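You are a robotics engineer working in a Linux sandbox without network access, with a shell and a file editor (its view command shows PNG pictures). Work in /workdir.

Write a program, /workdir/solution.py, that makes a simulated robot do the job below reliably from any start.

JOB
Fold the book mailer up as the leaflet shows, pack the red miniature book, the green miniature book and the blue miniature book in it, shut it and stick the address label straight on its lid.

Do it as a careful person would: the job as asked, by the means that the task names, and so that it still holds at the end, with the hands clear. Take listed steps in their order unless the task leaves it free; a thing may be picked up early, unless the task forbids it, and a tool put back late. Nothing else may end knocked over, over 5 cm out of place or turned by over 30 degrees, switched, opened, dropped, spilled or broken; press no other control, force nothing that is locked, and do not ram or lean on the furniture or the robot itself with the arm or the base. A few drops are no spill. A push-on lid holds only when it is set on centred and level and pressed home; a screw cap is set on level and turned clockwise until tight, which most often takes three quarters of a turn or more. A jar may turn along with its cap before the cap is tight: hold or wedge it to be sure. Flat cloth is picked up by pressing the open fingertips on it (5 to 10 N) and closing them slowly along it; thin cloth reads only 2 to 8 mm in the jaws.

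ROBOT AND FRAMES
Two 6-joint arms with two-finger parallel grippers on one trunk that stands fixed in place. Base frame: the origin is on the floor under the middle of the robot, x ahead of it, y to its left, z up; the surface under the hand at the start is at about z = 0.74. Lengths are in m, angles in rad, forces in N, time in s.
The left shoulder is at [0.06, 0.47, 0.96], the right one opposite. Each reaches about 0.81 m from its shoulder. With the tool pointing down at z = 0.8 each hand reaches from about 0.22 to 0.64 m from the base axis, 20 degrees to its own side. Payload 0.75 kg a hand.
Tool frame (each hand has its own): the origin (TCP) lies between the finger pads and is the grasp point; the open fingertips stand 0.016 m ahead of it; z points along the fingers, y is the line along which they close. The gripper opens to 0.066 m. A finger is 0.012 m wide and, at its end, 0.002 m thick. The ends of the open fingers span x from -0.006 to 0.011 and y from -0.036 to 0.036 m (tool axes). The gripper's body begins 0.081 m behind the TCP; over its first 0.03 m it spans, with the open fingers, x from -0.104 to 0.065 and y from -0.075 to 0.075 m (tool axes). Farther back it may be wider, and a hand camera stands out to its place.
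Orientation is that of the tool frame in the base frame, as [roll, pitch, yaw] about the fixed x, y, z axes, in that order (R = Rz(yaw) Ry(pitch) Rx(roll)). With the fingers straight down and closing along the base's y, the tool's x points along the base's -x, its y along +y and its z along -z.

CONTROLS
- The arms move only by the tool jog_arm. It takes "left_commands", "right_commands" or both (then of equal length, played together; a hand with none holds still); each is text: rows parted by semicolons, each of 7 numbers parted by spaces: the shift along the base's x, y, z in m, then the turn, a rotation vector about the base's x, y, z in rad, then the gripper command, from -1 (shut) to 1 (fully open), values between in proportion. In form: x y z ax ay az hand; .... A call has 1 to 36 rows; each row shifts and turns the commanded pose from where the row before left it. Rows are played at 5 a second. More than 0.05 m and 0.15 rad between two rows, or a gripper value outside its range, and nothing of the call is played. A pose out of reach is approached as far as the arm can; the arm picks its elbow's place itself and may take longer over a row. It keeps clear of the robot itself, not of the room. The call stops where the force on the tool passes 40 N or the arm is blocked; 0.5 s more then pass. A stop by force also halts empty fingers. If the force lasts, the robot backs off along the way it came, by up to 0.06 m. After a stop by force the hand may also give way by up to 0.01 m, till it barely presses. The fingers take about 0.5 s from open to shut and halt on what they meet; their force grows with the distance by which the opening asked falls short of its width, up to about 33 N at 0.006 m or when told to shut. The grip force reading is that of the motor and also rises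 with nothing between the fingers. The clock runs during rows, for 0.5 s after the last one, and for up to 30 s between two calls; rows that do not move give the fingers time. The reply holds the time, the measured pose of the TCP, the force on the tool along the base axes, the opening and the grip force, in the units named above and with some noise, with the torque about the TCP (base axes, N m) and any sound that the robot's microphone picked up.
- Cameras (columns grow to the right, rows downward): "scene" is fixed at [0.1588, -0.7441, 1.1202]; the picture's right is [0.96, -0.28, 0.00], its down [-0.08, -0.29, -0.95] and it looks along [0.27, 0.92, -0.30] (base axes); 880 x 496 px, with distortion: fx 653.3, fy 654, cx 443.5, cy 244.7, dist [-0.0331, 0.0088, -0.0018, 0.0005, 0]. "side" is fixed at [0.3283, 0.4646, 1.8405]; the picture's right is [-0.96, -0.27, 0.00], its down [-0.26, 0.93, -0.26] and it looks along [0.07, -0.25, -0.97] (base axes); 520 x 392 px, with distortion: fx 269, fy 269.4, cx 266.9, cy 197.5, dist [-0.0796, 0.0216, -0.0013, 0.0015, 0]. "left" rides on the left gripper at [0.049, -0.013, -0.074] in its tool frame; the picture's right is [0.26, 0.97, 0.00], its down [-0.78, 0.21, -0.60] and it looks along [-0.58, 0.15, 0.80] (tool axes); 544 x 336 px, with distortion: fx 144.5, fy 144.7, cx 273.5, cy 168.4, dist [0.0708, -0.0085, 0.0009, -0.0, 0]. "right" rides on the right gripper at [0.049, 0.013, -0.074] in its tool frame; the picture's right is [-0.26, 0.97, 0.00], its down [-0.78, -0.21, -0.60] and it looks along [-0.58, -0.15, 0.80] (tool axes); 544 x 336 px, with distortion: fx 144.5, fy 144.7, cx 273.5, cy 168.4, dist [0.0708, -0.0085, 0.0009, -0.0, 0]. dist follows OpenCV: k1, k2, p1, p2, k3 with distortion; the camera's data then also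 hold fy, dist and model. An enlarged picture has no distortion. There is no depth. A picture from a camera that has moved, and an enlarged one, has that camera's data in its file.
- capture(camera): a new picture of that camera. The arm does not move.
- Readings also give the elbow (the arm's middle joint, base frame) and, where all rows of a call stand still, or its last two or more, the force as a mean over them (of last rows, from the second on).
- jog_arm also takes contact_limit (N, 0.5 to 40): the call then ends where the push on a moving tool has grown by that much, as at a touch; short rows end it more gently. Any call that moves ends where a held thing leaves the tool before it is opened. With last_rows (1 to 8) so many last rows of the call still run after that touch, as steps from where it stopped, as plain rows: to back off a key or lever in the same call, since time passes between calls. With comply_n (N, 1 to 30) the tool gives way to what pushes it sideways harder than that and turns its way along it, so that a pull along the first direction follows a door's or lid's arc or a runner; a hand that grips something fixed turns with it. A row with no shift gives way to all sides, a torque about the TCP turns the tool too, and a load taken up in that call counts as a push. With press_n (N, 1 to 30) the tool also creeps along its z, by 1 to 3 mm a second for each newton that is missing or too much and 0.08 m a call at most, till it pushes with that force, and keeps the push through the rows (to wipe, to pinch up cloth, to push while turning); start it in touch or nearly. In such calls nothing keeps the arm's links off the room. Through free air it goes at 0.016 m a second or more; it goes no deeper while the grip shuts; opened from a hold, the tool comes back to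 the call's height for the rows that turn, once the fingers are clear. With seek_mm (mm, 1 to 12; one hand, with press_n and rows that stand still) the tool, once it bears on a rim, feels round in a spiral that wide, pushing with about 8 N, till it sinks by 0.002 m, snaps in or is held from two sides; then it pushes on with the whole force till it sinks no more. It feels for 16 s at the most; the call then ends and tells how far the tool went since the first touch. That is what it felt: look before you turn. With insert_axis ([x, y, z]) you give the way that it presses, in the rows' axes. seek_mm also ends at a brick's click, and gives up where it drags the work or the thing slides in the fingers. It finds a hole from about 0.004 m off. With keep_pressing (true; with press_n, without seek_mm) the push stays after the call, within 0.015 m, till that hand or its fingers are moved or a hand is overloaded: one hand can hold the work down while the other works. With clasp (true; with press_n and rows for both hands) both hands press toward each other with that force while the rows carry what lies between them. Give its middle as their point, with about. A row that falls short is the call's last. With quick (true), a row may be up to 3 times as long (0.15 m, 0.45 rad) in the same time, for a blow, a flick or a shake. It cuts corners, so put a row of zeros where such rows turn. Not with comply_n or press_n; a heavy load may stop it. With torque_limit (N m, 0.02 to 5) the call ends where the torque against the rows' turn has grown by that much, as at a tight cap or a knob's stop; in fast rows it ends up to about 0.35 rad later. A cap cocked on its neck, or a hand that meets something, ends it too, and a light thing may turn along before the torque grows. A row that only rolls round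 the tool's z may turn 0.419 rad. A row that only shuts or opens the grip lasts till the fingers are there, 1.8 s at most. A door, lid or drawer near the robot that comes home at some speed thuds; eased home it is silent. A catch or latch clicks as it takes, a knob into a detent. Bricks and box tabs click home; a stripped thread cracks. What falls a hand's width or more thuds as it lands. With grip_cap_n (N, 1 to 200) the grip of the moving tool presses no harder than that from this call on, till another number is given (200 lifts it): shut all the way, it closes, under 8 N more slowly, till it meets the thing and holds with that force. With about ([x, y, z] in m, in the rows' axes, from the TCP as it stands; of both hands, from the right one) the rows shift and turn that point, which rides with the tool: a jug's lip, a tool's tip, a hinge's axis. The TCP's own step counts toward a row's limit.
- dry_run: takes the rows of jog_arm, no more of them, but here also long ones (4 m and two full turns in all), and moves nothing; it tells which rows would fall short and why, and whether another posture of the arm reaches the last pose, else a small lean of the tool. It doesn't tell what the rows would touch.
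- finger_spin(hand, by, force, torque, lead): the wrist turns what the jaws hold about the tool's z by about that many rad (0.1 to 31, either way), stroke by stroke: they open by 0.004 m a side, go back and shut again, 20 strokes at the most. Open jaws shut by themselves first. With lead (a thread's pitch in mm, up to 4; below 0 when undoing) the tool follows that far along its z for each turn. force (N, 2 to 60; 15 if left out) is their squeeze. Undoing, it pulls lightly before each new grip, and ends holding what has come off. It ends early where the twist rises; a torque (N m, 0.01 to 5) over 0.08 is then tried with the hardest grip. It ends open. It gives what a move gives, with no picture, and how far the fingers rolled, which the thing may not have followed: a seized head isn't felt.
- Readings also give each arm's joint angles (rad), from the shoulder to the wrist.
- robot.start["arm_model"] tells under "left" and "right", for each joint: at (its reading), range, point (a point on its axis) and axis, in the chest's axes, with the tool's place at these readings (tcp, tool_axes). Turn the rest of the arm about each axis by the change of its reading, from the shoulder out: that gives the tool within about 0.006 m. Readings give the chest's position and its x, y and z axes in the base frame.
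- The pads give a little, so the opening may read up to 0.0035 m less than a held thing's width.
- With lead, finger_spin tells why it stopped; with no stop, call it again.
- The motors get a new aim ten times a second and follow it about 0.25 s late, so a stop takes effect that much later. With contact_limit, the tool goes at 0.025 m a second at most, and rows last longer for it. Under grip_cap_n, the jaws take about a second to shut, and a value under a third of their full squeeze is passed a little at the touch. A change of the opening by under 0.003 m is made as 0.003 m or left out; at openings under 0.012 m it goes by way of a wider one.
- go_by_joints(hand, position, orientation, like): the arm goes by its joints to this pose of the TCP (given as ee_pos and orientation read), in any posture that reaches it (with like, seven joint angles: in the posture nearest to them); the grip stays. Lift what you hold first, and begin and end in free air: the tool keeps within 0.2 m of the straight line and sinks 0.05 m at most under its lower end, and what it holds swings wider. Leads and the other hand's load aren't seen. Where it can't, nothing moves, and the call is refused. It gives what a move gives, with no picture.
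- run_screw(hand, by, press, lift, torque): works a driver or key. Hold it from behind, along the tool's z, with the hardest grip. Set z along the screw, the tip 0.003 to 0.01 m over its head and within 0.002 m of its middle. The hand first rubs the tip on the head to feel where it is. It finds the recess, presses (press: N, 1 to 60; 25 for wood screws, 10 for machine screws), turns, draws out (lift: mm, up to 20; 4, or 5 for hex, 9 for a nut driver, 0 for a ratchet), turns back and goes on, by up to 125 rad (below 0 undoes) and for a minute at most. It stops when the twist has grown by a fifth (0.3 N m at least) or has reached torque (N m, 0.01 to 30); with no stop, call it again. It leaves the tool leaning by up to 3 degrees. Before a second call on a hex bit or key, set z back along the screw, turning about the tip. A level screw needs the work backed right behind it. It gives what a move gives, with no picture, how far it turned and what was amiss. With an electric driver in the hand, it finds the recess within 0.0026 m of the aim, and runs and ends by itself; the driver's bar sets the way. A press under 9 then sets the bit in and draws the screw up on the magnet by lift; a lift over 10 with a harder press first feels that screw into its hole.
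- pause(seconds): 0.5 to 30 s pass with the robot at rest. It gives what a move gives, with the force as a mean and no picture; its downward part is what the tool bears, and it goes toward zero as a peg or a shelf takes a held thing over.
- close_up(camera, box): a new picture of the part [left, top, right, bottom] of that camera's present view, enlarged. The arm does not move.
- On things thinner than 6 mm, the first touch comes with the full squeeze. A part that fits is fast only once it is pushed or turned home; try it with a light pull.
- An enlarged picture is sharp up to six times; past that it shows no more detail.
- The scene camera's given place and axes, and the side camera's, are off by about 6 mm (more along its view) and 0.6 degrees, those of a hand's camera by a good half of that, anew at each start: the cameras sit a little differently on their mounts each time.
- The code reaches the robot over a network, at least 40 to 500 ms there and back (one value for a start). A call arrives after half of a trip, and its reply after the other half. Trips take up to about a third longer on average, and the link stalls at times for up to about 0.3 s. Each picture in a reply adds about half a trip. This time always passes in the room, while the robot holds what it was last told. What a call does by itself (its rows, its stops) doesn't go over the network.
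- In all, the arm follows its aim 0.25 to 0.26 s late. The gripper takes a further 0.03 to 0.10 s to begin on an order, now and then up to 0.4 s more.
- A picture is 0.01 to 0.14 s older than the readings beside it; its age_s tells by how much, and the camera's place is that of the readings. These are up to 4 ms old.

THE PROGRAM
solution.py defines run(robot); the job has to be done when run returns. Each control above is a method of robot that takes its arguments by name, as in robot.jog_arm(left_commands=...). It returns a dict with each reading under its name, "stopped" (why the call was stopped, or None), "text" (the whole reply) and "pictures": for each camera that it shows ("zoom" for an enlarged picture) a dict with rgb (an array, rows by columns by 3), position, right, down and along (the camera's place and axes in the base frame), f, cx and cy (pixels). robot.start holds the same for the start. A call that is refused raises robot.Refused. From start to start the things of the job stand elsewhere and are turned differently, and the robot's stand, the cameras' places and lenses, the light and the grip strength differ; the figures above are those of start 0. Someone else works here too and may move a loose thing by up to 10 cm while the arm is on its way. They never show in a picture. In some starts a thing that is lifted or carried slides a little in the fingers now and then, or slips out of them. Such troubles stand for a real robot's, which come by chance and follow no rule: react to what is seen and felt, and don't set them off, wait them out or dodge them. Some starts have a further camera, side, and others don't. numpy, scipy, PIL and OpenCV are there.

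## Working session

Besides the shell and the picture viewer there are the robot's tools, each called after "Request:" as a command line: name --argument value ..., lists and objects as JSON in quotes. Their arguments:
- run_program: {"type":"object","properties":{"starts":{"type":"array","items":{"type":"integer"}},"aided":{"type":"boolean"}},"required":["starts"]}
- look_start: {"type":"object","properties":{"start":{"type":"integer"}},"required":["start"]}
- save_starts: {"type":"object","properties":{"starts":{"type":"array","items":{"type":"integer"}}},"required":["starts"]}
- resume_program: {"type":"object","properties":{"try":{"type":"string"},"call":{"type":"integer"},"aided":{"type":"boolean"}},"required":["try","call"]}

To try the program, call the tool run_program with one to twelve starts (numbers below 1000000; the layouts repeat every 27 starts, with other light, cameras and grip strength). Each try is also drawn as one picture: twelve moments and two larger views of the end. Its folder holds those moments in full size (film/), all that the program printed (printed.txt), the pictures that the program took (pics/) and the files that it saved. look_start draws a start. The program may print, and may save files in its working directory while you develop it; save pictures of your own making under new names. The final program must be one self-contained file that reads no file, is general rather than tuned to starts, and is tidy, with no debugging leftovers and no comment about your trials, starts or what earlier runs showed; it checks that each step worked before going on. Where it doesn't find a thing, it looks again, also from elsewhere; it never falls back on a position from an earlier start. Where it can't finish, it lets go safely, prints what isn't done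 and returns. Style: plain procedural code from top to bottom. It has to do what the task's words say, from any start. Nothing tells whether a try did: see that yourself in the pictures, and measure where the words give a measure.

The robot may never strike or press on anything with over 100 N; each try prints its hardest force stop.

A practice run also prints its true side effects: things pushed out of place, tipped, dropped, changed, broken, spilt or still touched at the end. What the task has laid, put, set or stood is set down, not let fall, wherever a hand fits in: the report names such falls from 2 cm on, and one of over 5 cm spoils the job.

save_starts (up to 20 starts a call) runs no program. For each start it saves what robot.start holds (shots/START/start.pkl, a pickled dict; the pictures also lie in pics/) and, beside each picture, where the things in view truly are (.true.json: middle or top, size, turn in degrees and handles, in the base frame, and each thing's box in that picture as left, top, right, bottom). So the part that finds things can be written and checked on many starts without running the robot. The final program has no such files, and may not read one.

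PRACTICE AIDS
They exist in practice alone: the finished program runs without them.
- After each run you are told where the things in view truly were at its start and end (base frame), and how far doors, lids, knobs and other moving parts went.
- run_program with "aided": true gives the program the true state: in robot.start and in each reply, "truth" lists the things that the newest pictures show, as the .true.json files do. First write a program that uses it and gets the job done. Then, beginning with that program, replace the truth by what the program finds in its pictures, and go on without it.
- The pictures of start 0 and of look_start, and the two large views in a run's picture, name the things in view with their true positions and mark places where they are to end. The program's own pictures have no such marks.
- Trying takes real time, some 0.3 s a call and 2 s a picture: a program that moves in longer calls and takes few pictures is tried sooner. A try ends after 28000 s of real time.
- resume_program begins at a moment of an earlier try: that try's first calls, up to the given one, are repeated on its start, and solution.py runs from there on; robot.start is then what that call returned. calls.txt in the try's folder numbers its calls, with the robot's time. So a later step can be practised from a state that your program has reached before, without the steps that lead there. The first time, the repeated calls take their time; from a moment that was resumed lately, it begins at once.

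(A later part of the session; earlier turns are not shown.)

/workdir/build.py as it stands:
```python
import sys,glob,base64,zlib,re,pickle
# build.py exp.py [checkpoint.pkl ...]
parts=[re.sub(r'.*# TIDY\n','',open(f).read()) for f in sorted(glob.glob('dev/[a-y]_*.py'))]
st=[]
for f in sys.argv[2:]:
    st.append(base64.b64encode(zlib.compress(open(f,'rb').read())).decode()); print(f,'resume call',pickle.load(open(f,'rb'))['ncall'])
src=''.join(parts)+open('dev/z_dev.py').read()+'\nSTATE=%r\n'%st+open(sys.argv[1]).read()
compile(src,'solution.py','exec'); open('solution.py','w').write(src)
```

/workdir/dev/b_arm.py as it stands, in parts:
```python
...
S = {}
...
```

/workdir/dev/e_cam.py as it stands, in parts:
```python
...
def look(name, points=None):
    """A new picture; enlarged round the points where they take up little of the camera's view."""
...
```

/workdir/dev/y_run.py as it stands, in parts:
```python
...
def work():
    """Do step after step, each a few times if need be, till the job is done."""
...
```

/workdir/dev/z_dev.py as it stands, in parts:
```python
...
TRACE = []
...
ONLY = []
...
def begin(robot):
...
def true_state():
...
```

```bash
cd /workdir; cat dev/j_fold.py; sed -n 1,200p dev/c_shape.py
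```

```text
# ---------------------------------------------------------------- the front and back walls

ON_LID, ON_BASE = pointing(140, 20, 20), pointing(130, 22, -40)
AT_EDGE, UNDER = pointing(172, 14, 90), pointing(180, 55, 90)
LOWER = lower_finger(UNDER)
TIPPING, BEHIND_FRONT, ON_FLAP = pointing(188, 28, 85), pointing(94, 39, -90), pointing(180, 8, 170)


def hold(hand, u, v, axes, brace=(0, 0), gap=0):
    """Press the mailer onto the table with the fingertips."""
    move(hand, pose(hand, (u, v, 6), axes, gap), pose(hand, (u, v, 3.5), axes, gap, push=(0, 0, -3)), speed=0.06)
    for force in (18, 13, 8):
        if not play({hand: glide(hand, [pose(hand, (u, v, 3.5), axes, gap, push=(*brace, -force))])}):
            break
    expect({'base': 0})


def at_wing(hand, angle, push=0.0, out=0.0, down=0.0, above=0.0):
    """The pose with a fingertip against the edge of the wing, as that rises."""
    x, r = swung('right wing', angle, (146 + out, 174, above))
    return pose(hand, x, AT_EDGE, 36, LOWER, -push * r[:, 0] - down * UP)


def under_wing(hand, u, height):
    return pose(hand, (u, 180, height), UNDER, 66, LOWER)


def under_lid(hand, angle):
    x, r = swung('back', angle, (86, 180, 0))
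    return pose(hand, x, facing(pointing(180, 55 + 15 * min(1, angle / 45))[:, 2], -LOWER * r[:, 2]), 66, LOWER)


def back_stances(hand):
    holder = OTHER[hand]
    return [(holder, pose(holder, (75, 170, 3), ON_LID)), (holder, pose(holder, (20, -10, 3), ON_BASE))] + [
        (hand, target) for target in (at_wing(hand, 0, out=7), under_wing(hand, 154, 2), under_lid(hand, 5), under_lid(hand, 45),
                                      under_lid(hand, 92), drawn_back(under_lid(hand, 45), 75))]


def lift_wing(hand):
    """Bend the flat wing up a little by friction: a fingertip on the table presses on its edge, then rises with it."""
    holder, wing = OTHER[hand], hand + ' wing'
    go({holder: pose(holder, (75, 170, 20), ON_LID), hand: at_wing(hand, 0, out=9, above=12)}, True)
    confirm()
    move(holder, pose(holder, (75, 170, 15), ON_LID))
    hold(holder, 75, 170, ON_LID, brace=(-3, 0))
    for force in (9, 11, 13):
        locate()
        move(hand, at_wing(hand, 0, out=4, above=3), at_wing(hand, 0, 0, 3, 2), at_wing(hand, 0, 3, 0, 3), at_wing(hand, 0, force, 0, 2), speed=0.02)
        follow(hand, lambda angle: at_wing(hand, angle, force), 0, 23, LOWER, speed=0.02, stray=np.array([-1 / 7, 0, 0]))
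        move(hand, at_wing(hand, 12, 4), at_wing(hand, 8, out=8), at_wing(hand, 0, out=12, above=12), speed=0.03)
        expect({wing: 9})
        locate(wing)
        if fold(wing) > 6.5:
            return unload(holder)
    raise Trouble('the wing does not lift')


def raise_back():
    """Get a finger under the lid by its wing and swing lid and back wall up."""
    hand = bring(back_stances, [hand for hand in HANDS if fold(hand + ' wing') > 6.5] or HANDS)
    holder = OTHER[hand]
    if fold(hand + ' wing') < 6.5:
        lift_wing(hand)
    go({hand: under_wing(hand, 158, 12), holder: pose(holder, (20, -10, 20), ON_BASE)}, True)
    hold(holder, 20, -10, ON_BASE)
    confirm()
    move(hand, under_wing(hand, 151, 4), under_wing(hand, 148, 2), under_wing(hand, 136, 2), speed=0.02)
    move(hand, under_wing(hand, 86, 3))
    move(hand, *[under_lid(hand, angle) for angle in (*np.linspace(5, 92, 12), 75, 60, 45)], speed=0.08)
    expect({'back': 35})
    withdraw(hand, 75)
    unload(holder, rise=40)
    park(*HANDS)
    locate('back', 'base')


def on_back(hand, angle):
    return pose(hand, swung('back', angle, (65, 92, 4))[0], TIPPING)


def behind_front(hand, v, height, force=0):
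    return pose(hand, (30, v, height), BEHIND_FRONT, 66, 1, (0, 0, -force))


def under_front(hand, angle, force=0):
    return behind_front(hand, *swung('front', angle, (0, -102, 0))[0][1:], force)


def round_lid(hand, angle, u=78, wider=0, force=0):
    """The pose that has the lid between the fingers, from the side."""
    along_wing = max(0, u - 92) * np.radians(fold(hand + ' wing'))
    x = swung('back', angle, (u, np.interp(angle, [40, 90, 150], [145, 158, 140]), along_wing - wider / 2))[0]
    r = swung('back', min(angle, 142), x)[1]
    return pose(hand, x, facing(pointing(180, np.interp(angle, [90, 140], [54, 38]))[:, 2], r[:, 2]),
                np.interp(angle, [110, 140], [14, 22]) + wider, -1, (0, 0, -force))


def crease_stances(hand):
    holder = OTHER[hand]
    return [(holder, pose(holder, (195, 0, height), ON_FLAP, 60)) for height in (3, 90)] + [
        (hand, round_lid(hand, *x)) for x in [(42, 165, 36), (34,), (90,), (125,), (160,), (74, 165, 26)]]


def front_stances(hand):
    holder = OTHER[hand]
    return crease_stances(holder) + [
        (holder, target) for target in (on_back(holder, 69), on_back(holder, 15), pose(holder, (55, 0, 3), TIPPING))] + [
        (hand, target) for target in (behind_front(hand, -116, 80), behind_front(hand, -92, 4), under_front(hand, 100), under_front(hand, 155))]


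def bear_down(hand, on_wall, last_forces):
    """Press an overfolded wall down by and by, so that its ears give way and it comes to its stop."""
    stops = 0
    for angle, force in [(140, 4), (146, 8), (152, 10), (158, 11), (162, 12)] + [(164, force) for force in last_forces]:
        stops += bool(press(hand, *[on_wall(hand, angle, force=force)] * 3))
        if stops > 1:
            break


def raise_front():
    """Tip the base up by pressing the back wall down, set it down with a finger under the front wall, and crease that."""
    hand = bring(front_stances, HANDS)
    holder, back = OTHER[hand], fold('back')
    go({holder: on_back(holder, back + 35 - fold('base')), hand: behind_front(hand, -116, 80 + fold('base'))}, True)
    confirm('base')
    if fold('front') < 30:
        if fold('base') < 10:
            move(holder, *[on_back(holder, angle) for angle in np.linspace(back + 5, back - 19, 4)], speed=0.06)
        move(hand, behind_front(hand, -112, 35), behind_front(hand, -100, 10), behind_front(hand, -92, 4), speed=0.08)
        move(holder, on_back(holder, back + 5), speed=0.08)
    else:
        move(hand, behind_front(hand, -122, 30), under_front(hand, 20), speed=0.08)
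    move(holder, pose(holder, (55, 12, 50), TIPPING), pose(holder, (55, 0, 30), TIPPING), speed=0.08)
    hold(holder, 55, 0, TIPPING)
    expect({'front': max(15, fold('front'))})
    locate()
    follow(hand, lambda angle: under_front(hand, angle), 30, 100, 1, speed=0.06, within=5)
    move(hand, *[under_front(hand, angle) for angle in (80, 60, 48)], speed=0.08)
    unload(holder, rise=10)
    hold(holder, 55, 33, TIPPING)
    follow(hand, lambda angle: under_front(hand, angle), 50, 128, 1, speed=0.06, within=3)
    move(holder, pose(holder, (55, 33, 3.5), TIPPING, push=(0, 0, -8)))
    bear_down(hand, under_front, (14, 14, 14))
    move(hand, *[under_front(hand, angle) for angle in (145, 120, 100, 80, 60)], behind_front(hand, -115, 80), speed=0.1)
    expect({'front': 92, 'left front ear': -40, 'right front ear': -40})
    go({hand: pose(hand, (150, -70, 110), pointing(140, 20, 0), 60)})
    locate('front', 'left front ear', 'right front ear')
    if fold('front') > 60:
        crease_back(holder)
    else:
        unload(holder, rise=90)
        park(*HANDS)


def back_creased():
    """Whether the back wall has been folded so far that it stays nearly upright; that also bends its ears back."""
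    return fold('back') > 76 and fold('left back ear') + fold('right back ear') < -43


def crease_back(hand=None):
    """Take the lid between the fingers and fold the back wall well past upright; the hand, if named, now holds the base down."""
    holding = hand is not None
    if not holding:
        hand = bring(crease_stances, HANDS)
        park(*HANDS)
    holder = OTHER[hand]
    go({holder: pose(holder, (195, 0, 90), ON_FLAP, 60)})
    hold(holder, 195, 0, ON_FLAP, gap=60)
    if holding:
        unload(hand, rise=90)
    go({hand: pose(hand, (170, 40, 110), pointing(180, 40, 90), 50)})
    go({hand: round_lid(hand, fold('back') + 8, 165, 36)}, True)
    confirm('back')
    back = fold('back')
    move(hand, round_lid(hand, back, 155, 36), round_lid(hand, back, 78, 36), round_lid(hand, back), speed=0.08)
    follow(hand, lambda angle: round_lid(hand, angle), back, 130, -1, speed=0.08, within=4)
    bear_down(hand, round_lid, (14, 14, 15, 16, 17, 18, 18))
    move(hand, *[round_lid(hand, angle) for angle in np.linspace(145, 76, 8)], round_lid(hand, 74, 78, 26), round_lid(hand, 74, 165, 26), speed=0.1)
    S['pressed']['back'] += 1
    expect({'back': 80, 'lid': -5, hand + ' wing': -20, 'left back ear': -40, 'right back ear': -40})
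    unload(holder, rise=60)
    park(*HANDS)
    locate('back', 'front', hand + ' wing', 'left back ear', 'right back ear')

# ---------------------------------------------------------------- the mailer's shape

HALF = 1.5 * MM


def make_panels():
    """The die-cut's panels, flat: u to the right, v toward the lid, in the card's middle plane."""
    panels = {}

    def add(name, parent, pivot, axis, outline):
        panels[name] = dict(parent=parent, pivot=np.array([*pivot, 0]) * MM, axis=np.array(axis, float),
                            outline=np.array(outline, float) * MM)

    def mirrored(half):
        return half + [(-u, v) for u, v in half[::-1]]

    notch = [(10.8 * np.cos(a), -114.3 + 11 * np.sin(a)) for a in np.radians([0, 30, 60, 88])]
    corner = [(64.3 + 23 * np.sin(a), 248 + 23 * np.cos(a)) for a in np.radians([0, 22.5, 45, 67.5, 90])]
    add('base', None, (0, 51.5), (-1, 0, 0), mirrored([(103.2, 51.5), (103.2, -51.5)]))
    add('front', 'base', (0, -51.5), (-1, 0, 0), mirrored([(100.2, -51.5), (100.2, -114.3)] + notch))
    add('back', 'base', (0, 51.5), (1, 0, 0), mirrored([(100.2, 114.6), (100.2, 51.5)]))
    add('lid', 'back', (0, 114.6), (1, 0, 0), mirrored([(92.3, 214.3), (92.3, 114.6)]))
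    add('tuck', 'lid', (0, 214.3), (1, 0, 0), mirrored(corner + [(87.3, 214.3)]))
    ear = [(100, 112.6), (122.8, 111), (147.3, 96.7), (147.3, 59.3), (143.4, 55), (100, 54.2)]
    for side, s in SIDE.items():
        for name, parent, outline in [
                ('back ear', 'back', ear),
                ('front ear', 'front', [(u, -v) for u, v in ear[::-1]]),
                ('outer', 'base', [(103.2, 51.5), (110, 52.9), (166.4, 52.9), (166.4, -52.9), (110, -52.9), (103.2, -51.5)]),
                ('top', side + ' outer', [(166.4, 48.7), (173.1, 48.7), (173.1, -48.7), (166.4, -48.7)]),
                ('inner', side + ' top', [(173.1, 48.6), (234.2, 45.7), (234.2, -45.7), (173.1, -48.6)]),
                ('wing', 'lid', [(92.1, 207.8), (146, 188.8), (146, 160), (138.4, 148), (128.5, 135), (118.6, 126.3),
                                 (110.2, 121.4), (100.2, 118.2), (92.1, 117.4)])]:
            add(side + ' ' + name, parent, (s * outline[0][0], 0), (0, -s, 0), [(s * u, v) for u, v in outline][::s])
    return panels


PANELS = make_panels()


def panel_frames(folds):
    """For each panel, the rotation and shift that take its flat points to where the folds put them."""
    frames = {}
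    for name, panel in PANELS.items():
        R, t = frames.get(panel['parent'], (np.eye(3), np.zeros(3)))
        r = turn(panel['axis'] * np.radians(folds.get(name, 0.0)))
        frames[name] = (R @ r, t + R @ (panel['pivot'] - r @ panel['pivot']))
    return frames


def box_frame(place=None):
    x, y, yaw = S['box'] if place is None else place
    return np.array([x, y, TABLE + HALF]), about_z(yaw)


def panel_points(outline, step=10 * MM):
    """Points that cover a flat panel."""
    x, y = np.meshgrid(*[np.arange(a, b, step) for a, b in zip(outline.min(0), outline.max(0))])
    inside = [p for p in np.c_[x.ravel(), y.ravel()] if cv2.pointPolygonTest(outline.astype('f4'), tuple(p), False) > 0]
    edges = [a + f * (b - a) for a, b in zip(outline, np.roll(outline, -1, 0))
             for f in np.arange(0, 1, step / np.linalg.norm(b - a))]
    return np.pad(np.array(inside + edges), ((0, 0), (0, 1)))


def panel_chart():
    """Which panel lies at each millimetre of the flat blank, whose base is at the chart's middle."""
    chart = np.full((601, 601), -1, 'i2')
    for k, panel in enumerate(PANELS.values()):
        cv2.fillPoly(chart, [np.round((panel['outline'] / MM + 300) * 16).astype('i4')], k, shift=4)
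    return chart


def panel_edges():
    """Points along the panels' edges: place, outward normal, own panel, and the panel beyond (-1 for none)."""
    edges = []
    for k, panel in enumerate(PANELS.values()):
        for a, b in zip(panel['outline'], np.roll(panel['outline'], -1, 0)):
            n = max(1, int(np.linalg.norm(b - a) / (4 * MM)))
            out = unit([a[1] - b[1], b[0] - a[0]])
            for x in a + (np.arange(n)[:, None] + 0.5) / n * (b - a):
                beyond = max(CHART[tuple(np.round(x / MM + d * out + 300).astype(int)[::-1])] for d in (2, 4))
                edges.append(([*x, 0], [*out, 0], k, beyond))
    return [np.array(column) for column in zip(*edges)]


def riders(name):
    """The panels that a crease carries along."""
    return [name] + [rider for child, panel in PANELS.items() if panel['parent'] == name for rider in riders(child)]


COVER = {name: panel_points(panel['outline']) for name, panel in PANELS.items()}
CHART = panel_chart()
EDGE, EDGE_OUT, EDGE_PANEL, EDGE_BEYOND = panel_edges()
CARRIES = np.array([[other in riders(name) for other in PANELS] for name in PANELS])


def card_points(folds):
    """Points all over the folded mailer, in its own axes."""
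    return np.concatenate([COVER[name] @ R.T + t for name, (R, t) in panel_frames(folds).items()])
```

```bash
cd /workdir; cat > exp/t.py <<'EOF'
_move = move
def move(hand, *targets, **k):
    if TRACE and k.get('speed') == 0.04 and len(targets) > 4:
        for t in targets: _move(hand, t, **k)
        return
    return _move(hand, *targets, **k)
def run(robot):
    global STOP
    STOP = lambda name, n: name != 'roll the left wall in' or n == 2
    robot = begin(robot)
    S['gauge'] = (S['box'].copy(),) * 2; S['truth'] = []; look('side' if 'side' in S['lens'] else 'scene'); S['gauge'] = (S['box'].copy(), true_state()[0])
    global confirm
    c = confirm
    def confirm(*a, **k):
        c(*a, **k)
        import traceback
        if traceback.extract_stack()[-2].name == 'roll_flap': TRACE.extend(['left', 'right', 'left top', 'left inner', 'left back ear', 'left front ear'])
    ONLY.extend(['left', 'back', 'front', 'base'])
    try: work()
    except SystemExit: pass
EOF
python3 build.py exp/t.py runs/126_start166/ck_210.pkl runs/126_start167/ck_208.pkl; cat dev/b_arm.py
```

```text
runs/126_start166/ck_210.pkl resume call 210
runs/126_start167/ck_208.pkl resume call 208

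# ---------------------------------------------------------------- arms

JOINTS = [0, 1, 3, 4, 5, 6]
TIP = np.array([0.0035, 0.0, 0.017])
OPEN = 0.066
FRICTION = np.radians([0.22, 0.75, 0.5, 0.2, 0.25, 0.2])
SAG = np.radians([0.0, 0.125, 0.06, 0.2, 0.2, 0.0])
STIFFNESS = np.array([72.0, 235.0, 275.0, 45.0, 108.0, 10.0])
PIVOT = np.array([0.35, 0.0, TABLE])
FREE = np.zeros(3)
FULL_GRIP = 200
NO_LOAD = np.zeros((0, 4))
S = {}


def chain(hand, q):
    """Tool pose, joint points and joint axes that the motors' angles q stand for."""
    m = S['model'][hand]
    R, t, points, axes = np.eye(3), np.zeros(3), [], []
    for a, p, dq in zip(m['axis'], m['point'], q - m['at']):
        axes.append(R @ a)
        points.append(R @ p + t)
        r = turn(a * dq)
        t, R = t + R @ (p - r @ p), R @ r
    return R @ m['tcp'] + t, R @ m['tool'], np.array(points), np.array(axes)


def solve(hand, p, R, q):
    """Motor angles near q for a read pose; None where it is out of reach."""
    q = q.copy()
    for _ in range(60):
        P, Q, points, axes = chain(hand, q)
        e = np.r_[p - P, 0.2 * turn_of(R @ Q.T)]
        if np.abs(e).max() < 2e-6:
            return q
        J = np.c_[cross(axes, P - points), 0.2 * axes].T
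        dq = np.linalg.solve(J.T @ J + 1e-7 * np.eye(6), J.T @ e)
        q += dq * min(1.0, 0.3 / np.abs(dq).max())
    return None


def true_pose(hand, q, cal=None):
    """Tool pose at the motor angles q, corrected by the calibration."""
    cal = S['cal'][hand] if cal is None else cal
    p, R = chain(hand, q + cal[:6])[:2]
    B = turn(cal[9:12])
    return B @ (p - PIVOT) + PIVOT + cal[6:9], B @ R


def true_solve(hand, p, R, q):
    cal = S['cal'][hand]
    B = turn(cal[9:12])
    q = solve(hand, B.T @ (p - PIVOT - cal[6:9]) + PIVOT, B.T @ R, q + cal[:6])
    if q is None:
        return None
    q -= cal[:6]
    low, high = S['model'][hand]['range'].T
    return q if np.all((q > low + 0.03) & (q < high - 0.03)) else None


def weight_torque(hand, q):
    p, R, points, axes = chain(hand, q)
    masses = [(0.8, (points[1] + points[2]) / 2, 1), (0.85, points[3], 2), (0.25, points[4], 3),
              (0.7, p - 0.11 * R[:, 2] - 0.015 * R[:, 0], 5)]
    torque = np.zeros(6)
    for mass, centre, last in masses:
        torque[:last + 1] += (cross(centre - points, -9.8 * mass * UP) * axes).sum(1)[:last + 1]
    return torque


def take_readings(reply):
    S['reply'] = reply
    for hand in HANDS:
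        p = np.array(reply[hand + '_ee_pos'])
        R = Rotation.from_euler('xyz', reply[hand + '_orientation']).as_matrix()
        q = np.array(reply[hand + '_joint angles'])[JOINTS]
        fine = solve(hand, p, R, q)
        S['q'][hand] = fine if fine is not None and np.abs(fine - q).max() < 0.01 else q
        S['read'][hand] = (p, R)


def start_arms(robot):
    start = robot.start
    S.update(robot=robot, model={}, q={}, read={}, aim={}, command={}, way={}, trim={}, cal={}, grip={}, cap={}, push={},
             load={}, pinch={}, held={}, reset=set(), unsure=set(), clicks=0)
    for hand in HANDS:
        m = start['arm_model'][hand]
        U, _, V = np.linalg.svd(np.array(m['tool_axes']).T)
        chest = np.array(start['chest position']).round(3)
        S['model'][hand] = dict(axis=unit(np.array(m['axis'])[JOINTS]), point=np.array(m['point'])[JOINTS] + chest,
                                at=np.array(m['at'])[JOINTS], range=np.array(m['range'])[JOINTS],
                                tcp=np.array(m['tcp']) + chest, tool=U @ V)
        S['cal'][hand] = np.zeros(18)
        S['way'][hand] = np.zeros(6)
        S['trim'][hand] = np.zeros((2, 6))
        S['grip'][hand], S['cap'][hand], S['push'][hand], S['load'][hand] = OPEN, FULL_GRIP, FREE, NO_LOAD
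    take_readings(start)


def jump(hand, q):
    """Go to the motor angles q by the joints, through free air."""
    p, R = chain(hand, q)[:2]
    like = np.zeros(7)
    like[JOINTS] = q
    take_readings(S['robot'].go_by_joints(hand=hand, position=p.tolist(), like=like.tolist(),
                                          orientation=Rotation.from_matrix(R).as_euler('xyz').tolist()))
    S['command'][hand], S['aim'][hand] = (p, R), q.copy()
    S['way'][hand] = np.zeros(6)


def levers(hand, q):
    """Joint torques for each newton that the fingertips push with, along the base's axes."""
    p, R, points, axes = chain(hand, q)
    return cross(axes, p + R @ TIP - points)


def lead(hand, q, way, push):
    """How far the command has to lead the angles q against weight and friction, and to push."""
    trim = S['trim'][hand]
    return (-SAG * weight_torque(hand, q) + way * FRICTION + (trim[1] * (1 + way) + trim[0] * (1 - way)) / 2
            + levers(hand, q) @ push / STIFFNESS)


def row_text(hand, q, gap, push):
    """One row of a jog, from where the command stands to the motor angles q."""
    S['way'][hand] = np.clip(S['way'][hand] + (q - S['aim'][hand]) / np.radians(0.08), -1, 1)
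    p, R = chain(hand, q + lead(hand, q, S['way'][hand], push))[:2]
    p0, R0 = S['command'][hand]
    shift, spin = p - p0, turn_of(R @ R0.T)
    part = 1 / max(1.0, np.linalg.norm(shift) / 0.049, np.linalg.norm(spin) / 0.149)
    shift, spin = (shift * part).round(6), (spin * part).round(6)
    S['command'][hand], S['aim'][hand] = (p0 + shift, turn(spin) @ R0), q
    S['grip'][hand], S['push'][hand] = gap, push
    return ' '.join('%.6f' % x for x in [*shift, *spin, 2 * gap / OPEN - 1])


def play(tracks, **options):
    """Play rows of (motor angles, opening, push) for one hand or both; returns why it stopped, or None."""
    count, first = max(len(rows) for rows in tracks.values()), 0
    while first < count:
        part = range(first, min(count, first + 36))
        playing = dict(tracks)
        for hand in S['reset'] if not options else ():
            playing.setdefault(hand, [(S['aim'][hand], S['grip'][hand], S['push'][hand])])
        reply = S['robot'].jog_arm(**{hand + '_commands': ';'.join(row_text(hand, *rows[min(k, len(rows) - 1)]) for k in part)
                                      for hand, rows in playing.items()}, **options)
        take_readings(reply)
        S['clicks'] += 'click' in reply['text']
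        S['reset'] -= set(playing)
        short = [hand for hand in playing if hand + ' hand out of reach' in reply['text']]
        why = reply['stopped'] or (short and 'the %s hand falls short' % short[0]) or None
        for hand in (HANDS if reply['stopped'] else short):
            S['command'][hand] = S['read'][hand]
            S['unsure'].add(hand)
            if hand in tracks or hand in short:
                S['aim'][hand], S['way'][hand], S['push'][hand] = S['q'][hand].copy(), np.zeros(6), FREE
            else:
                S['reset'].add(hand)
        if why and 'left the tool' in why:
            first += int(re.search(r'row (\d+)', why).group(1))
            first -= first == count and len(part) > 1
        elif why:
            return why
        else:
            first += 36
    return None


def recover(hand):
    """In free air after a stop: give the arm a command that is known exactly."""
    if hand in S['unsure']:
        q = S['q'][hand].copy()
        try:
            jump(hand, q + lead(hand, q, np.zeros(6), FREE))
        except S['robot'].Refused:
            print('   refused')  # DEV
            return
        S['aim'][hand], S['push'][hand] = q, FREE
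        S['unsure'].discard(hand)


def settle(hands, within=0.7 * MM, tries=3):
    """In free air: correct the commands until the hands stand where they were sent."""
    for attempt in range(tries + 1):
        late = {}
        for hand in hands:
            aim, q = S['aim'][hand], S['q'][hand]
            miss = aim - q
            for j in np.flatnonzero(np.abs(S['way'][hand]) > 0.99):
                S['trim'][hand][int(S['way'][hand][j] > 0), j] += np.clip(0.7 * miss[j], -0.006, 0.006)
            if np.linalg.norm(chain(hand, aim)[0] - chain(hand, q)[0]) > within and attempt < tries:
                S['way'][hand] = np.where(np.abs(miss) > np.radians(0.06), np.sign(miss), S['way'][hand])
                late[hand] = [(aim, S['grip'][hand], FREE)] * 2
        if not late or play(late):
            return


def glide(hand, poses, speed=0.04, spin=0.5):
    """Rows that lead in straight lines through true tool poses (place, axes, opening, push), at speed m/s."""
    q = S['aim'][hand]
    p0, R0 = true_pose(hand, q)
    gap0, push0 = S['grip'][hand], S['push'][hand]
    rows = []
    for p, R, gap, push in poses:
        swing = turn_of(R @ R0.T)
        n = max(1, int(np.ceil(5 * max(np.linalg.norm(p - p0) / speed, np.linalg.norm(swing) / spin,
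                                       np.linalg.norm(push - push0) / 30) - 0.01)))
        for f in np.arange(1, n + 1) / n:
            q = true_solve(hand, p0 + f * (p - p0), turn(f * swing) @ R0, q)
            if q is None:
                raise Trouble('the %s hand cannot reach %s' % (hand, np.round(p, 3)))
            rows.append((q, gap0 + f * (gap - gap0), push0 + f * (push - push0)))
        p0, R0, gap0, push0 = p, R, gap, push
    return rows


def posture(hand, p, R):
    """Motor angles for a true tool pose, with the wrist bent downward."""
    shoulder = S['model'][hand]['point'][1]
    wrist = p - 0.2 * R[:, 2] - shoulder
    best = None
    for roll in (0.0, 1.3, -1.3):
        for twist in (0.0, 2.0, -2.0):
            seed = np.array([np.arctan2(wrist[1], wrist[0]) * SIDE[hand], 0.3, 1.4, roll, 1.0, twist])
            q = true_solve(hand, p, R, seed)
            if q is not None and q[4] > 0 and (best is None or abs(q[3]) < abs(best[3]) - 0.01):
                best = q
        if best is not None:
            return best
    raise Trouble('the %s hand cannot reach %s' % (hand, np.round(p, 3)))


def swing(hand, q0, q1, gap):
    """Rows through free air: the tool goes straight while the wrist's joints turn evenly."""
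    p0, p = true_pose(hand, q0)[0], true_pose(hand, q1)[0]
    fine = []
    for f in np.linspace(0, 1, 25):
        q = q0 + f * (q1 - q0)
        for _ in range(3):
            P, _, points, axes = chain(hand, q)
            J = cross(axes, P - points)[:3].T
            e = p0 + f * (p - p0) - true_pose(hand, q)[0]
            q[:3] += np.linalg.solve(J.T @ J + 1e-4 * np.eye(3), J.T @ e)
        fine.append(q)
    fine = np.array(fine)
    poses = [chain(hand, q)[:2] for q in fine]
    cost = [max(np.linalg.norm(b[0] - a[0]) / 0.03, np.linalg.norm(turn_of(b[1] @ a[1].T)) / 0.125, np.abs(dq).max() / 0.2)
            for a, b, dq in zip(poses, poses[1:], np.diff(fine, axis=0))]
    run = np.r_[0, np.cumsum(cost)] + np.arange(25) * 1e-6
    n = int(np.ceil(run[-1]))
    marks = np.r_[np.arange(1, n) / n, 1 - 0.4 / n, 1 - 0.1 / n, 1] * run[-1]
    return [(np.array([np.interp(m, run, fine[:, j]) for j in range(6)]), gap, FREE) for m in marks]


def pointing(azimuth, lean, roll=0.0):
    """Tool axes: fingers down, leaning toward the azimuth, rolled about themselves (degrees)."""
    a, l, r = np.radians([azimuth, lean, roll])
    return about_z(a) @ turn([0, -l, 0]) @ np.diag([-1.0, 1.0, -1.0]) @ about_z(r)
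```

Request:
resume_program --try "126_start166" --call 210 --aided true

```text
start 166: the program ran to its end; ended at 545 s after 122 calls; force stops 0; side effects: none; picture: runs/127_start166/film.png
truly, at the start (base frame, m): book mailer middle [0.381, -0.025, 0.741], turned -89.0 degrees; miniature book middle [0.544, 0.475, 0.76], turned -153.0 degrees; book mailer inside top [0.385, -0.025, 0.743], turned -89.0 degrees; miniature book middle [0.597, 0.381, 0.76], turned -150.0 degrees; miniature book middle [0.651, 0.287, 0.76], turned -147.0 degrees; address label middle [0.383, -0.333, 0.815], turned -123.0 degrees; book mailer front wall middle [0.298, -0.027, 0.741], turned to 0.0 degrees (shut 90.0, open 0.0); book mailer right front ear middle [0.302, -0.149, 0.741], turned to -0.0 degrees (shut 90.0, open 0.0); book mailer right outer wall middle [0.384, -0.16, 0.741], turned to -0.0 degrees (shut 90.0, open 0.0); book mailer back wall middle [0.464, -0.024, 0.741], turned to -0.0 degrees (shut 90.0, open 0.0); book mailer right wall top middle [0.384, -0.195, 0.741], turned to -0.0 degrees (shut 90.0, open 0.0); book mailer right back ear middle [0.465, -0.146, 0.741], turned to 0.0 degrees (shut 90.0, open 0.0); book mailer left front ear middle [0.297, 0.096, 0.741], turned to -0.0 degrees (shut 90.0, open 0.0); book mailer left outer wall middle [0.379, 0.11, 0.741], turned to -0.0 degrees (shut 90.0, open 0.0); book mailer left inner wall middle [0.378, 0.179, 0.741], turned to -0.0 degrees (shut 90.0, open 0.0); book mailer right inner wall middle [0.385, -0.229, 0.741], turned to -0.0 degrees (shut 90.0, open 0.0)
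truly, at the end (base frame, m): book mailer middle [0.403, -0.002, 0.741], turned -92.0 degrees; miniature book middle [0.544, 0.475, 0.76], turned -153.0 degrees; book mailer inside top [0.407, -0.002, 0.743], turned -92.0 degrees; miniature book middle [0.597, 0.381, 0.76], turned -150.0 degrees; miniature book middle [0.651, 0.287, 0.76], turned -147.0 degrees; address label middle [0.383, -0.333, 0.815], turned -123.0 degrees; book mailer left lid wing middle [0.465, 0.111, 0.854], turned to -11.0 degrees (shut 90.0, open 0.0); book mailer right lid wing middle [0.46, -0.118, 0.854], turned to -17.4 degrees (shut 90.0, open 0.0); book mailer left wall top middle [0.407, 0.099, 0.804], turned to 92.0 degrees (shut 90.0, open 0.0); book mailer left outer wall middle [0.407, 0.102, 0.773], turned to 89.6 degrees (shut 90.0, open 0.0); book mailer right front ear middle [0.333, -0.117, 0.771], turned to -39.0 degrees (shut 90.0, open 0.0); book mailer left front ear middle [0.377, 0.099, 0.772], turned to 89.5 degrees (shut 90.0, open 0.0); book mailer right inner wall middle [0.397, -0.205, 0.743], turned to -0.0 degrees (shut 90.0, open 0.0); book mailer left inner wall middle [0.407, 0.095, 0.774], turned to 87.4 degrees (shut 90.0, open 0.0); book mailer right wall top middle [0.398, -0.171, 0.742], turned to 0.1 degrees (shut 90.0, open 0.0); book mailer left back ear middle [0.435, 0.098, 0.771], turned to 89.5 degrees (shut 90.0, open 0.0)
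truly, parts that move: book mailer front wall turns from 90 (shut) to 0 (open) degrees: 0 at the start, 0 to 160.6 on the way, 88.6 at the end; book mailer right front ear turns from 90 (shut) to 0 (open) degrees: -0 at the start, -76.2 to -0 on the way, -39 at the end; book mailer right outer wall turns from 90 (shut) to 0 (open) degrees: -0 at the start, -0.1 to 1.1 on the way, 0.6 at the end; book mailer back wall turns from 90 (shut) to 0 (open) degrees: -0 at the start, -0 to 92.9 on the way, 91 at the end; book mailer right wall top turns from 90 (shut) to 0 (open) degrees: -0 at the start, -0 to 0.2 on the way, 0.1 at the end; book mailer right back ear turns from 90 (shut) to 0 (open) degrees: 0 at the start, -70.8 to 0 on the way, -35.2 at the end; book mailer left front ear turns from 90 (shut) to 0 (open) degrees: -0 at the start, -76.2 to 172 on the way, 89.5 at the end; book mailer left outer wall turns from 90 (shut) to 0 (open) degrees: -0 at the start, -0 to 90.5 on the way, 89.6 at the end
```

Request:
resume_program --try "126_start167" --call 208 --aided true

```text
start 167: the program ran to its end; ended at 480 s after 120 calls; force stops 0; side effects: none; picture: runs/128_start167/film.png
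truly, at the start (base frame, m): book mailer middle [0.307, 0.048, 0.741], turned -121.0 degrees; miniature book middle [0.54, 0.433, 0.76], turned 91.0 degrees; book mailer inside top [0.311, 0.046, 0.743], turned -121.0 degrees; miniature book middle [0.432, 0.426, 0.76], turned 94.0 degrees; miniature book middle [0.324, 0.42, 0.76], turned 97.0 degrees; address label middle [0.324, -0.312, 0.815], turned -63.0 degrees; book mailer back wall middle [0.379, 0.006, 0.741], turned to -0.0 degrees (shut 90.0, open 0.0); book board middle [0.432, 0.426, 0.746], turned 94.0 degrees; book mailer lid middle [0.449, -0.036, 0.741], turned to -0.0 degrees (shut 90.0, open 0.0); book mailer right back ear middle [0.315, -0.099, 0.741], turned to 0.0 degrees (shut 90.0, open 0.0); book mailer left back ear middle [0.44, 0.112, 0.741], turned to 0.0 degrees (shut 90.0, open 0.0); book mailer front wall middle [0.236, 0.09, 0.741], turned to 0.0 degrees (shut 90.0, open 0.0); book mailer right outer wall middle [0.238, -0.068, 0.741], turned to -0.0 degrees (shut 90.0, open 0.0); book mailer left outer wall middle [0.376, 0.164, 0.741], turned to -0.0 degrees (shut 90.0, open 0.0); book mailer right lid wing middle [0.39, -0.135, 0.741], turned to 0.0 degrees (shut 90.0, open 0.0); book mailer left lid wing middle [0.507, 0.063, 0.741], turned to 0.0 degrees (shut 90.0, open 0.0)
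truly, at the end (base frame, m): book mailer middle [0.392, 0.012, 0.741], turned -86.0 degrees; miniature book middle [0.54, 0.433, 0.76], turned 91.0 degrees; book mailer inside top [0.396, 0.012, 0.743], turned -86.0 degrees; miniature book middle [0.432, 0.426, 0.76], turned 94.0 degrees; miniature book middle [0.324, 0.42, 0.76], turned 97.0 degrees; address label middle [0.321, -0.319, 0.815], turned -66.0 degrees; book mailer left lid wing middle [0.453, 0.13, 0.853], turned to -21.2 degrees (shut 90.0, open 0.0); book mailer right lid wing middle [0.459, -0.099, 0.854], turned to -0.8 degrees (shut 90.0, open 0.0); book mailer left wall top middle [0.385, 0.112, 0.805], turned to 84.1 degrees (shut 90.0, open 0.0); label feeder middle [0.36, -0.302, 0.777], turned -66.0 degrees; book mailer left outer wall middle [0.385, 0.115, 0.773], turned to 89.6 degrees (shut 90.0, open 0.0); book mailer left inner wall middle [0.386, 0.108, 0.775], turned to 95.2 degrees (shut 90.0, open 0.0); book mailer left back ear middle [0.415, 0.114, 0.772], turned to 89.4 degrees (shut 90.0, open 0.0); book mailer left front ear middle [0.356, 0.11, 0.772], turned to 89.4 degrees (shut 90.0, open 0.0); book mailer right front ear middle [0.333, -0.11, 0.771], turned to -38.2 degrees (shut 90.0, open 0.0); book mailer right inner wall middle [0.405, -0.191, 0.742], turned to -0.3 degrees (shut 90.0, open 0.0)
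truly, parts that move: book mailer back wall turns from 90 (shut) to 0 (open) degrees: -0 at the start, -0 to 92.6 on the way, 88.8 at the end; book mailer lid turns from 90 (shut) to 0 (open) degrees: -0 at the start, -20.7 to 2.6 on the way, -7.3 at the end; book mailer right back ear turns from 90 (shut) to 0 (open) degrees: 0 at the start, -56.1 to 0.1 on the way, -40.2 at the end; book mailer left back ear turns from 90 (shut) to 0 (open) degrees: 0 at the start, -73.9 to 172 on the way, 89.4 at the end; book mailer front wall turns from 90 (shut) to 0 (open) degrees: 0 at the start, 0 to 160.1 on the way, 88.3 at the end; book mailer right outer wall turns from 90 (shut) to 0 (open) degrees: -0 at the start, -0 to 1.3 on the way, 0.4 at the end; book mailer left outer wall turns from 90 (shut) to 0 (open) degrees: -0 at the start, -0 to 90.5 on the way, 89.6 at the end; book mailer right lid wing turns from 90 (shut) to 0 (open) degrees: 0 at the start, -0.9 to 0.1 on the way, -0.8 at the end
```

```bash
cd /workdir; cat runs/127_start166/out.txt | cut -c1-200; cat runs/128_start167/out.txt | cut -c1-200
```

```text
>> roll the left wall in [211, 425s] 405,-4,-92 B91 F88 LBE88 LFE98 LO42 LT26 LW-14 RBE-38 RFE-39 RW-13
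   plan roll_stances left 21 None
    ~ 214 roll_flap/c/c m[0,0,0] n91 s0.74  | e[0,0,0] 
  215 roll_flap:1776 box -0,0,0 B92 F87 LBE92 LFE101 LO60 LT36 | l [152, -24, 84] g23.6 F[6, -8, 3]
  218 roll_flap:1777 box -0,-0,0 B92 F87 LBE92 LFE101 LO87 LT38 | l [113, -21, 80] g46.2 F[0, 2, 5]
  221 roll_flap:1777 box -0,-0,0 B92 F87 LBE92 LFE101 LI5 LO90 LT50 | l [106, -20, 71] g56.1 F[6, -5, 2]
  224 roll_flap:1777 box -0,0,0 B92 F87 LBE92 LFE101 LI12 LO90 LT66 | l [101, -19, 62] g60.8 F[9, -10, 4]
  227 roll_flap:1777 box -0,-0,0 B91 F87 LBE92 LFE101 LI29 LO90 LT72 | l [86, -18, 53] g49.9 F[9, -7, 4]
  230 roll_flap:1777 box -0,0,0 B91 F87 LBE92 LFE101 LI29 LO90 LT88 | l [82, -18, 42] g46.8 F[9, -6, 3]
  233 roll_flap:1777 box -0,0,-0 B91 F87 LBE93 LFE95 LI34 LO90 LT98 | l [85, -17, 34] g41.2 F[10, -9, 4]
  236 roll_flap:1777 box 1,1,-0 B91 F87 LBE93 LFE94 LI46 LO90 LT99 | l [88, -18, 31] g34.1 F[9, -6, 6]
  239 roll_flap:1777 box 2,2,-1 B91 F87 LBE93 LFE93 LI58 LO90 LT98 | l [92, -18, 25] g27.9 F[0, 0, 1]
  242 squeeze_wall:1757 box 2,3,-1 B91 F87 LBE92 LFE93 LI56 LO90 LT98 | l [91, -17, 28] g27.6 F[-1, 0, -7]
  245 squeeze_wall:1758 box 3,4,-2 B91 F87 LBE92 LFE93 LI61 LO90 LT98 | l [92, -14, 28] g22.9 F[8, -7, 4]
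  248 squeeze_wall:1760 box 3,4,-2 B91 F87 LBE92 LFE93 LI70 LO90 LT92 | l [92, -14, 28] g21.1 F[12, -7, 3]
  251 squeeze_wall:1761 box 2,3,-1 B91 F87 LBE90 LFE90 LI110 LO90 LT70 | l [98, -15, 29] g9.6 F[-7, 7, 0]
   squeezed 9.6
  254 squeeze_wall:1765 box 2,3,-1 B91 F87 LBE90 LFE90 LI101 LO90 LT79 | l [100, -16, 29] g8.4 F[12, -10, 1]
   stroke 8
  257 roll_flap:1784 box 2,4,-1 B91 F87 LBE90 LFE90 LI101 LO90 LT79 | l [100, -16, 29] g9.3 F[12, -9, 2]
  260 roll_flap:1785 box 1,2,-1 B91 F89 LBE90 LFE90 LI101 LO90 LT79 | l [100, -18, 30] g9.3 F[-4, 3, -10]
   misfit 5
  263 roll_flap:1786 box 2,2,-1 B91 F89 LBE90 LFE90 LI101 LO90 LT79 | l [100, -18, 31] g9.0 F[-1, 3, -11]
   TEXT 266 ['heard: click']
  266 roll_flap:1787 box 2,4,-1 B91 F87 LBE90 LFE90 LI99 LO90 LT81 | l [100, -16, 17] g9.3 F[0, 1, 10]
  269 roll_flap:1789 box -0,1,0 B91 F89 LBE90 LFE90 LI99 LO90 LT81 | l [101, -21, 16] g9.0 F[-5, 4, -11]
   misfit 5
  272 roll_flap:1791 box 0,0,-0 B91 F89 LBE90 LFE90 LI99 LO90 LT81 | l [101, -21, 17] g8.4 F[-10, 7, -11]
  275 roll_flap:1792 box -1,-0,1 B91 F89 LBE90 LFE90 LI98 LO90 LT81 | l [100, -17, 23] g26.4 F[-12, 10, -6]
  278 roll_flap:1793 box -1,-0,1 B92 F89 LBE90 LFE90 LI98 LO90 LT81 | l [100, -16, 86] g26.4 F[0, 0, -6]
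  281 roll_flap:1794 box -1,-0,1 B91 F89 LBE90 LFE90 LI98 LO90 LT81 | l [99, -16, 83] g0.0 F[-1, 2, 4]
  284 roll_flap:1795 box -1,-1,1 B91 F89 LBE90 LFE90 LI98 LO90 LT81 | l [99, -18, 78] g0.0 F[-2, 2, 5]
  287 roll_flap:1796 box -1,0,0 B91 F88 LBE90 LFE89 LI88 LO90 LT91 | l [101, -19, 65] g0.0 F[0, 2, 18]
   top pressed 101.13256080706927 [101.1 -19.3  65.2]
  290 roll_flap:1800 box -1,0,0 B91 F88 LBE90 LFE90 LI87 LO90 LT92 | l [99, -14, 113] g0.0 F[0, 1, -6]
  294 park:1249 box -1,-0,0 B91 F88 LBE90 LFE90 LI90 LO90 LT90 | l [208, -20, 182] g66.0 F[-5, 11, -1]
  305 park:1247 box -1,-0,0 B91 F89 LBE90 LFE90 LI90 LO90 LT90 | r [50, -55, 32] g40.0 F[3, -2, -2]
  316 park:1247 box -1,-0,0 B91 F89 LBE90 LFE90 LI90 LO90 LT90 | r [69, -55, 98] g40.0 F[-8, 7, -6]
  328 park:1249 box -1,0,0 B91 F88 LBE90 LFE90 LI87 LO90 LT92 | r [203, -22, 185] g66.0 F[-2, 2, -5]
    ~ 332 roll_flap m[-4,-4,1] n390 s0.74 B88 | e[-3,-4,1] 
>> fold the right back ear in [332, 542s] 402,0,-91 B88 F91 LW-15 RBE-36 RFE-37 RW-13
>> roll the left wall in [211, 382s] 405,-4,-92 B91 F88 LBE88 LFE98 LO42 LT26 LW-14 RBE-38 RFE-39 RW-13
   plan roll_stances left 21 None
    ~ 214 roll_flap/c/c m[-1,1,0] n16 s0.14  | e[-1,1,0] RW=-1(-12)
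  215 roll_flap:1776 box 1,-1,-0 B92 F88 LBE93 LFE94 LO61 LT34 | l [199, -18, 88] g23.4 F[7, -9, 2]
  218 roll_flap:1777 box 1,-1,-0 B92 F88 LBE93 LFE94 LO88 LT37 | l [159, -15, 83] g46.1 F[1, -1, 4]
  221 roll_flap:1777 box 1,-1,-0 B92 F88 LBE93 LFE94 LI6 LO90 LT50 | l [154, -15, 75] g56.2 F[6, -7, 4]
  224 roll_flap:1777 box 1,-1,-0 B92 F88 LBE93 LFE94 LI13 LO90 LT66 | l [149, -14, 64] g61.6 F[8, -9, 3]
  227 roll_flap:1777 box 1,-1,-0 B92 F88 LBE93 LFE94 LI26 LO89 LT73 | l [133, -13, 56] g50.0 F[8, -8, 3]
  230 roll_flap:1777 box 1,-1,-0 B91 F88 LBE93 LFE94 LI28 LO90 LT87 | l [131, -14, 45] g47.2 F[9, -9, 5]
  233 roll_flap:1777 box 1,-1,-0 B91 F88 LBE93 LFE94 LI32 LO90 LT99 | l [134, -13, 38] g41.4 F[12, -10, 4]
  236 roll_flap:1777 box 1,-1,-0 B91 F88 LBE93 LFE93 LI44 LO90 LT99 | l [139, -12, 34] g32.8 F[13, -9, 6]
  239 roll_flap:1777 box 2,0,-1 B91 F88 LBE93 LFE93 LI52 LO90 LT99 | l [141, -10, 33] g27.7 F[-2, 2, 0]
  242 squeeze_wall:1757 box 2,1,-1 B91 F88 LBE93 LFE93 LI51 LO90 LT98 | l [141, -10, 33] g27.7 F[1, -1, -6]
  245 squeeze_wall:1758 box 33,-11,4 B89 F84 LBE95 LFE92 LI70 LO90 LT91 | l [113, -2, 24] g23.4 F[20, -10, 4]
  248 squeeze_wall:1760 box 35,-9,3 B89 F82 LBE90 LFE90 LI111 LO90 LT69 | l [117, 1, 24] g9.0 F[23, -10, 8]
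  251 squeeze_wall:1761 box 36,-10,3 B89 F82 LBE90 LFE90 LI120 LO90 LT60 | l [116, 3, 26] g9.0 F[-7, 15, -4]
   squeezed 9.0
  254 squeeze_wall:1765 box 36,-11,4 B89 F83 LBE90 LFE90 LI114 LO90 LT66 | l [117, -1, 26] g8.3 F[17, -9, 2]
   stroke 8
  257 roll_flap:1784 box 36,-11,4 B89 F83 LBE90 LFE90 LI111 LO90 LT69 | l [117, -1, 26] g9.4 F[15, -6, 2]
   misfit 5
  260 roll_flap:1785 box 36,-13,4 B87 F85 LBE90 LFE90 LI108 LO90 LT72 | l [117, -4, 28] g9.7 F[2, 6, -8]
   misfit 6
  263 roll_flap:1786 box 36,-13,4 B87 F85 LBE90 LFE90 LI108 LO90 LT72 | l [116, -4, 28] g9.7 F[1, 7, -8]
   TEXT 266 ['heard: click']
  266 roll_flap:1787 box 36,-12,4 B88 F83 LBE90 LFE90 LI100 LO90 LT80 | l [117, -5, 13] g10.4 F[7, 1, 12]
  269 roll_flap:1789 box 36,-15,5 B87 F86 LBE90 LFE90 LI100 LO90 LT80 | l [117, -8, 13] g9.7 F[5, 3, -5]
   misfit 6
  272 roll_flap:1791 box 36,-15,5 B87 F87 LBE90 LFE90 LI100 LO90 LT80 | l [117, -8, 14] g9.0 F[3, 3, -3]
   misfit 7
  275 roll_flap:1792 box 36,-16,5 B87 F87 LBE90 LFE90 LI100 LO90 LT79 | l [109, -14, 17] g26.3 F[-11, 11, -8]
   misfit 10
  278 roll_flap:1793 box 36,-17,5 B93 F88 LBE89 LFE89 LI100 LO90 LT80 | l [106, -14, 83] g25.9 F[1, 0, -7]
   misfit 10
  281 roll_flap:1794 box 36,-17,5 B93 F88 LBE89 LFE89 LI100 LO90 LT80 | l [105, -13, 80] g0.0 F[-4, 3, 4]
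   misfit 10
  284 roll_flap:1795 box 36,-17,5 B93 F88 LBE89 LFE89 LI100 LO90 LT80 | l [103, -18, 76] g0.0 F[1, -2, 3]
   misfit 7
  287 roll_flap:1796 box 35,-17,6 B88 F88 LBE89 LFE89 LI96 LO90 LT84 | l [106, -26, 55] g0.0 F[-2, 2, 12]
   top pressed 105.0 [105.8 -25.7  55.4]
   misfit 8
  290 roll_flap:1800 box 35,-18,6 B92 F88 LBE89 LFE89 LI95 LO90 LT84 | l [101, -23, 110] g0.0 F[0, 0, -6]
   misfit 9
  294 park:1249 box 35,-19,6 B89 F88 LBE90 LFE90 LI90 LO90 LT90 | l [207, -21, 181] g65.9 F[-7, 12, -1]
  305 park:1247 box 35,-19,6 B89 F88 LBE90 LFE90 LI90 LO90 LT90 | r [48, -53, 40] g40.0 F[1, -1, 0]
  316 park:1247 box 35,-19,6 B89 F88 LBE90 LFE90 LI90 LO90 LT84 | r [69, -56, 99] g40.0 F[-9, 8, -6]
  326 park:1249 box 35,-19,6 B88 F89 LBE89 LFE89 LI95 LO90 LT84 | r [203, -23, 184] g65.9 F[-1, 0, -7]
    ~ 330 roll_flap m[4,-8,9] n160 s0.37 B84 | e[-30,14,3] LW=-21(+7) RW=-1(-12)
>> fold the right back ear in [330, 478s] 399,-6,-83 B84 F92 LW-14 RBE-38 RFE-39 RW-13
```

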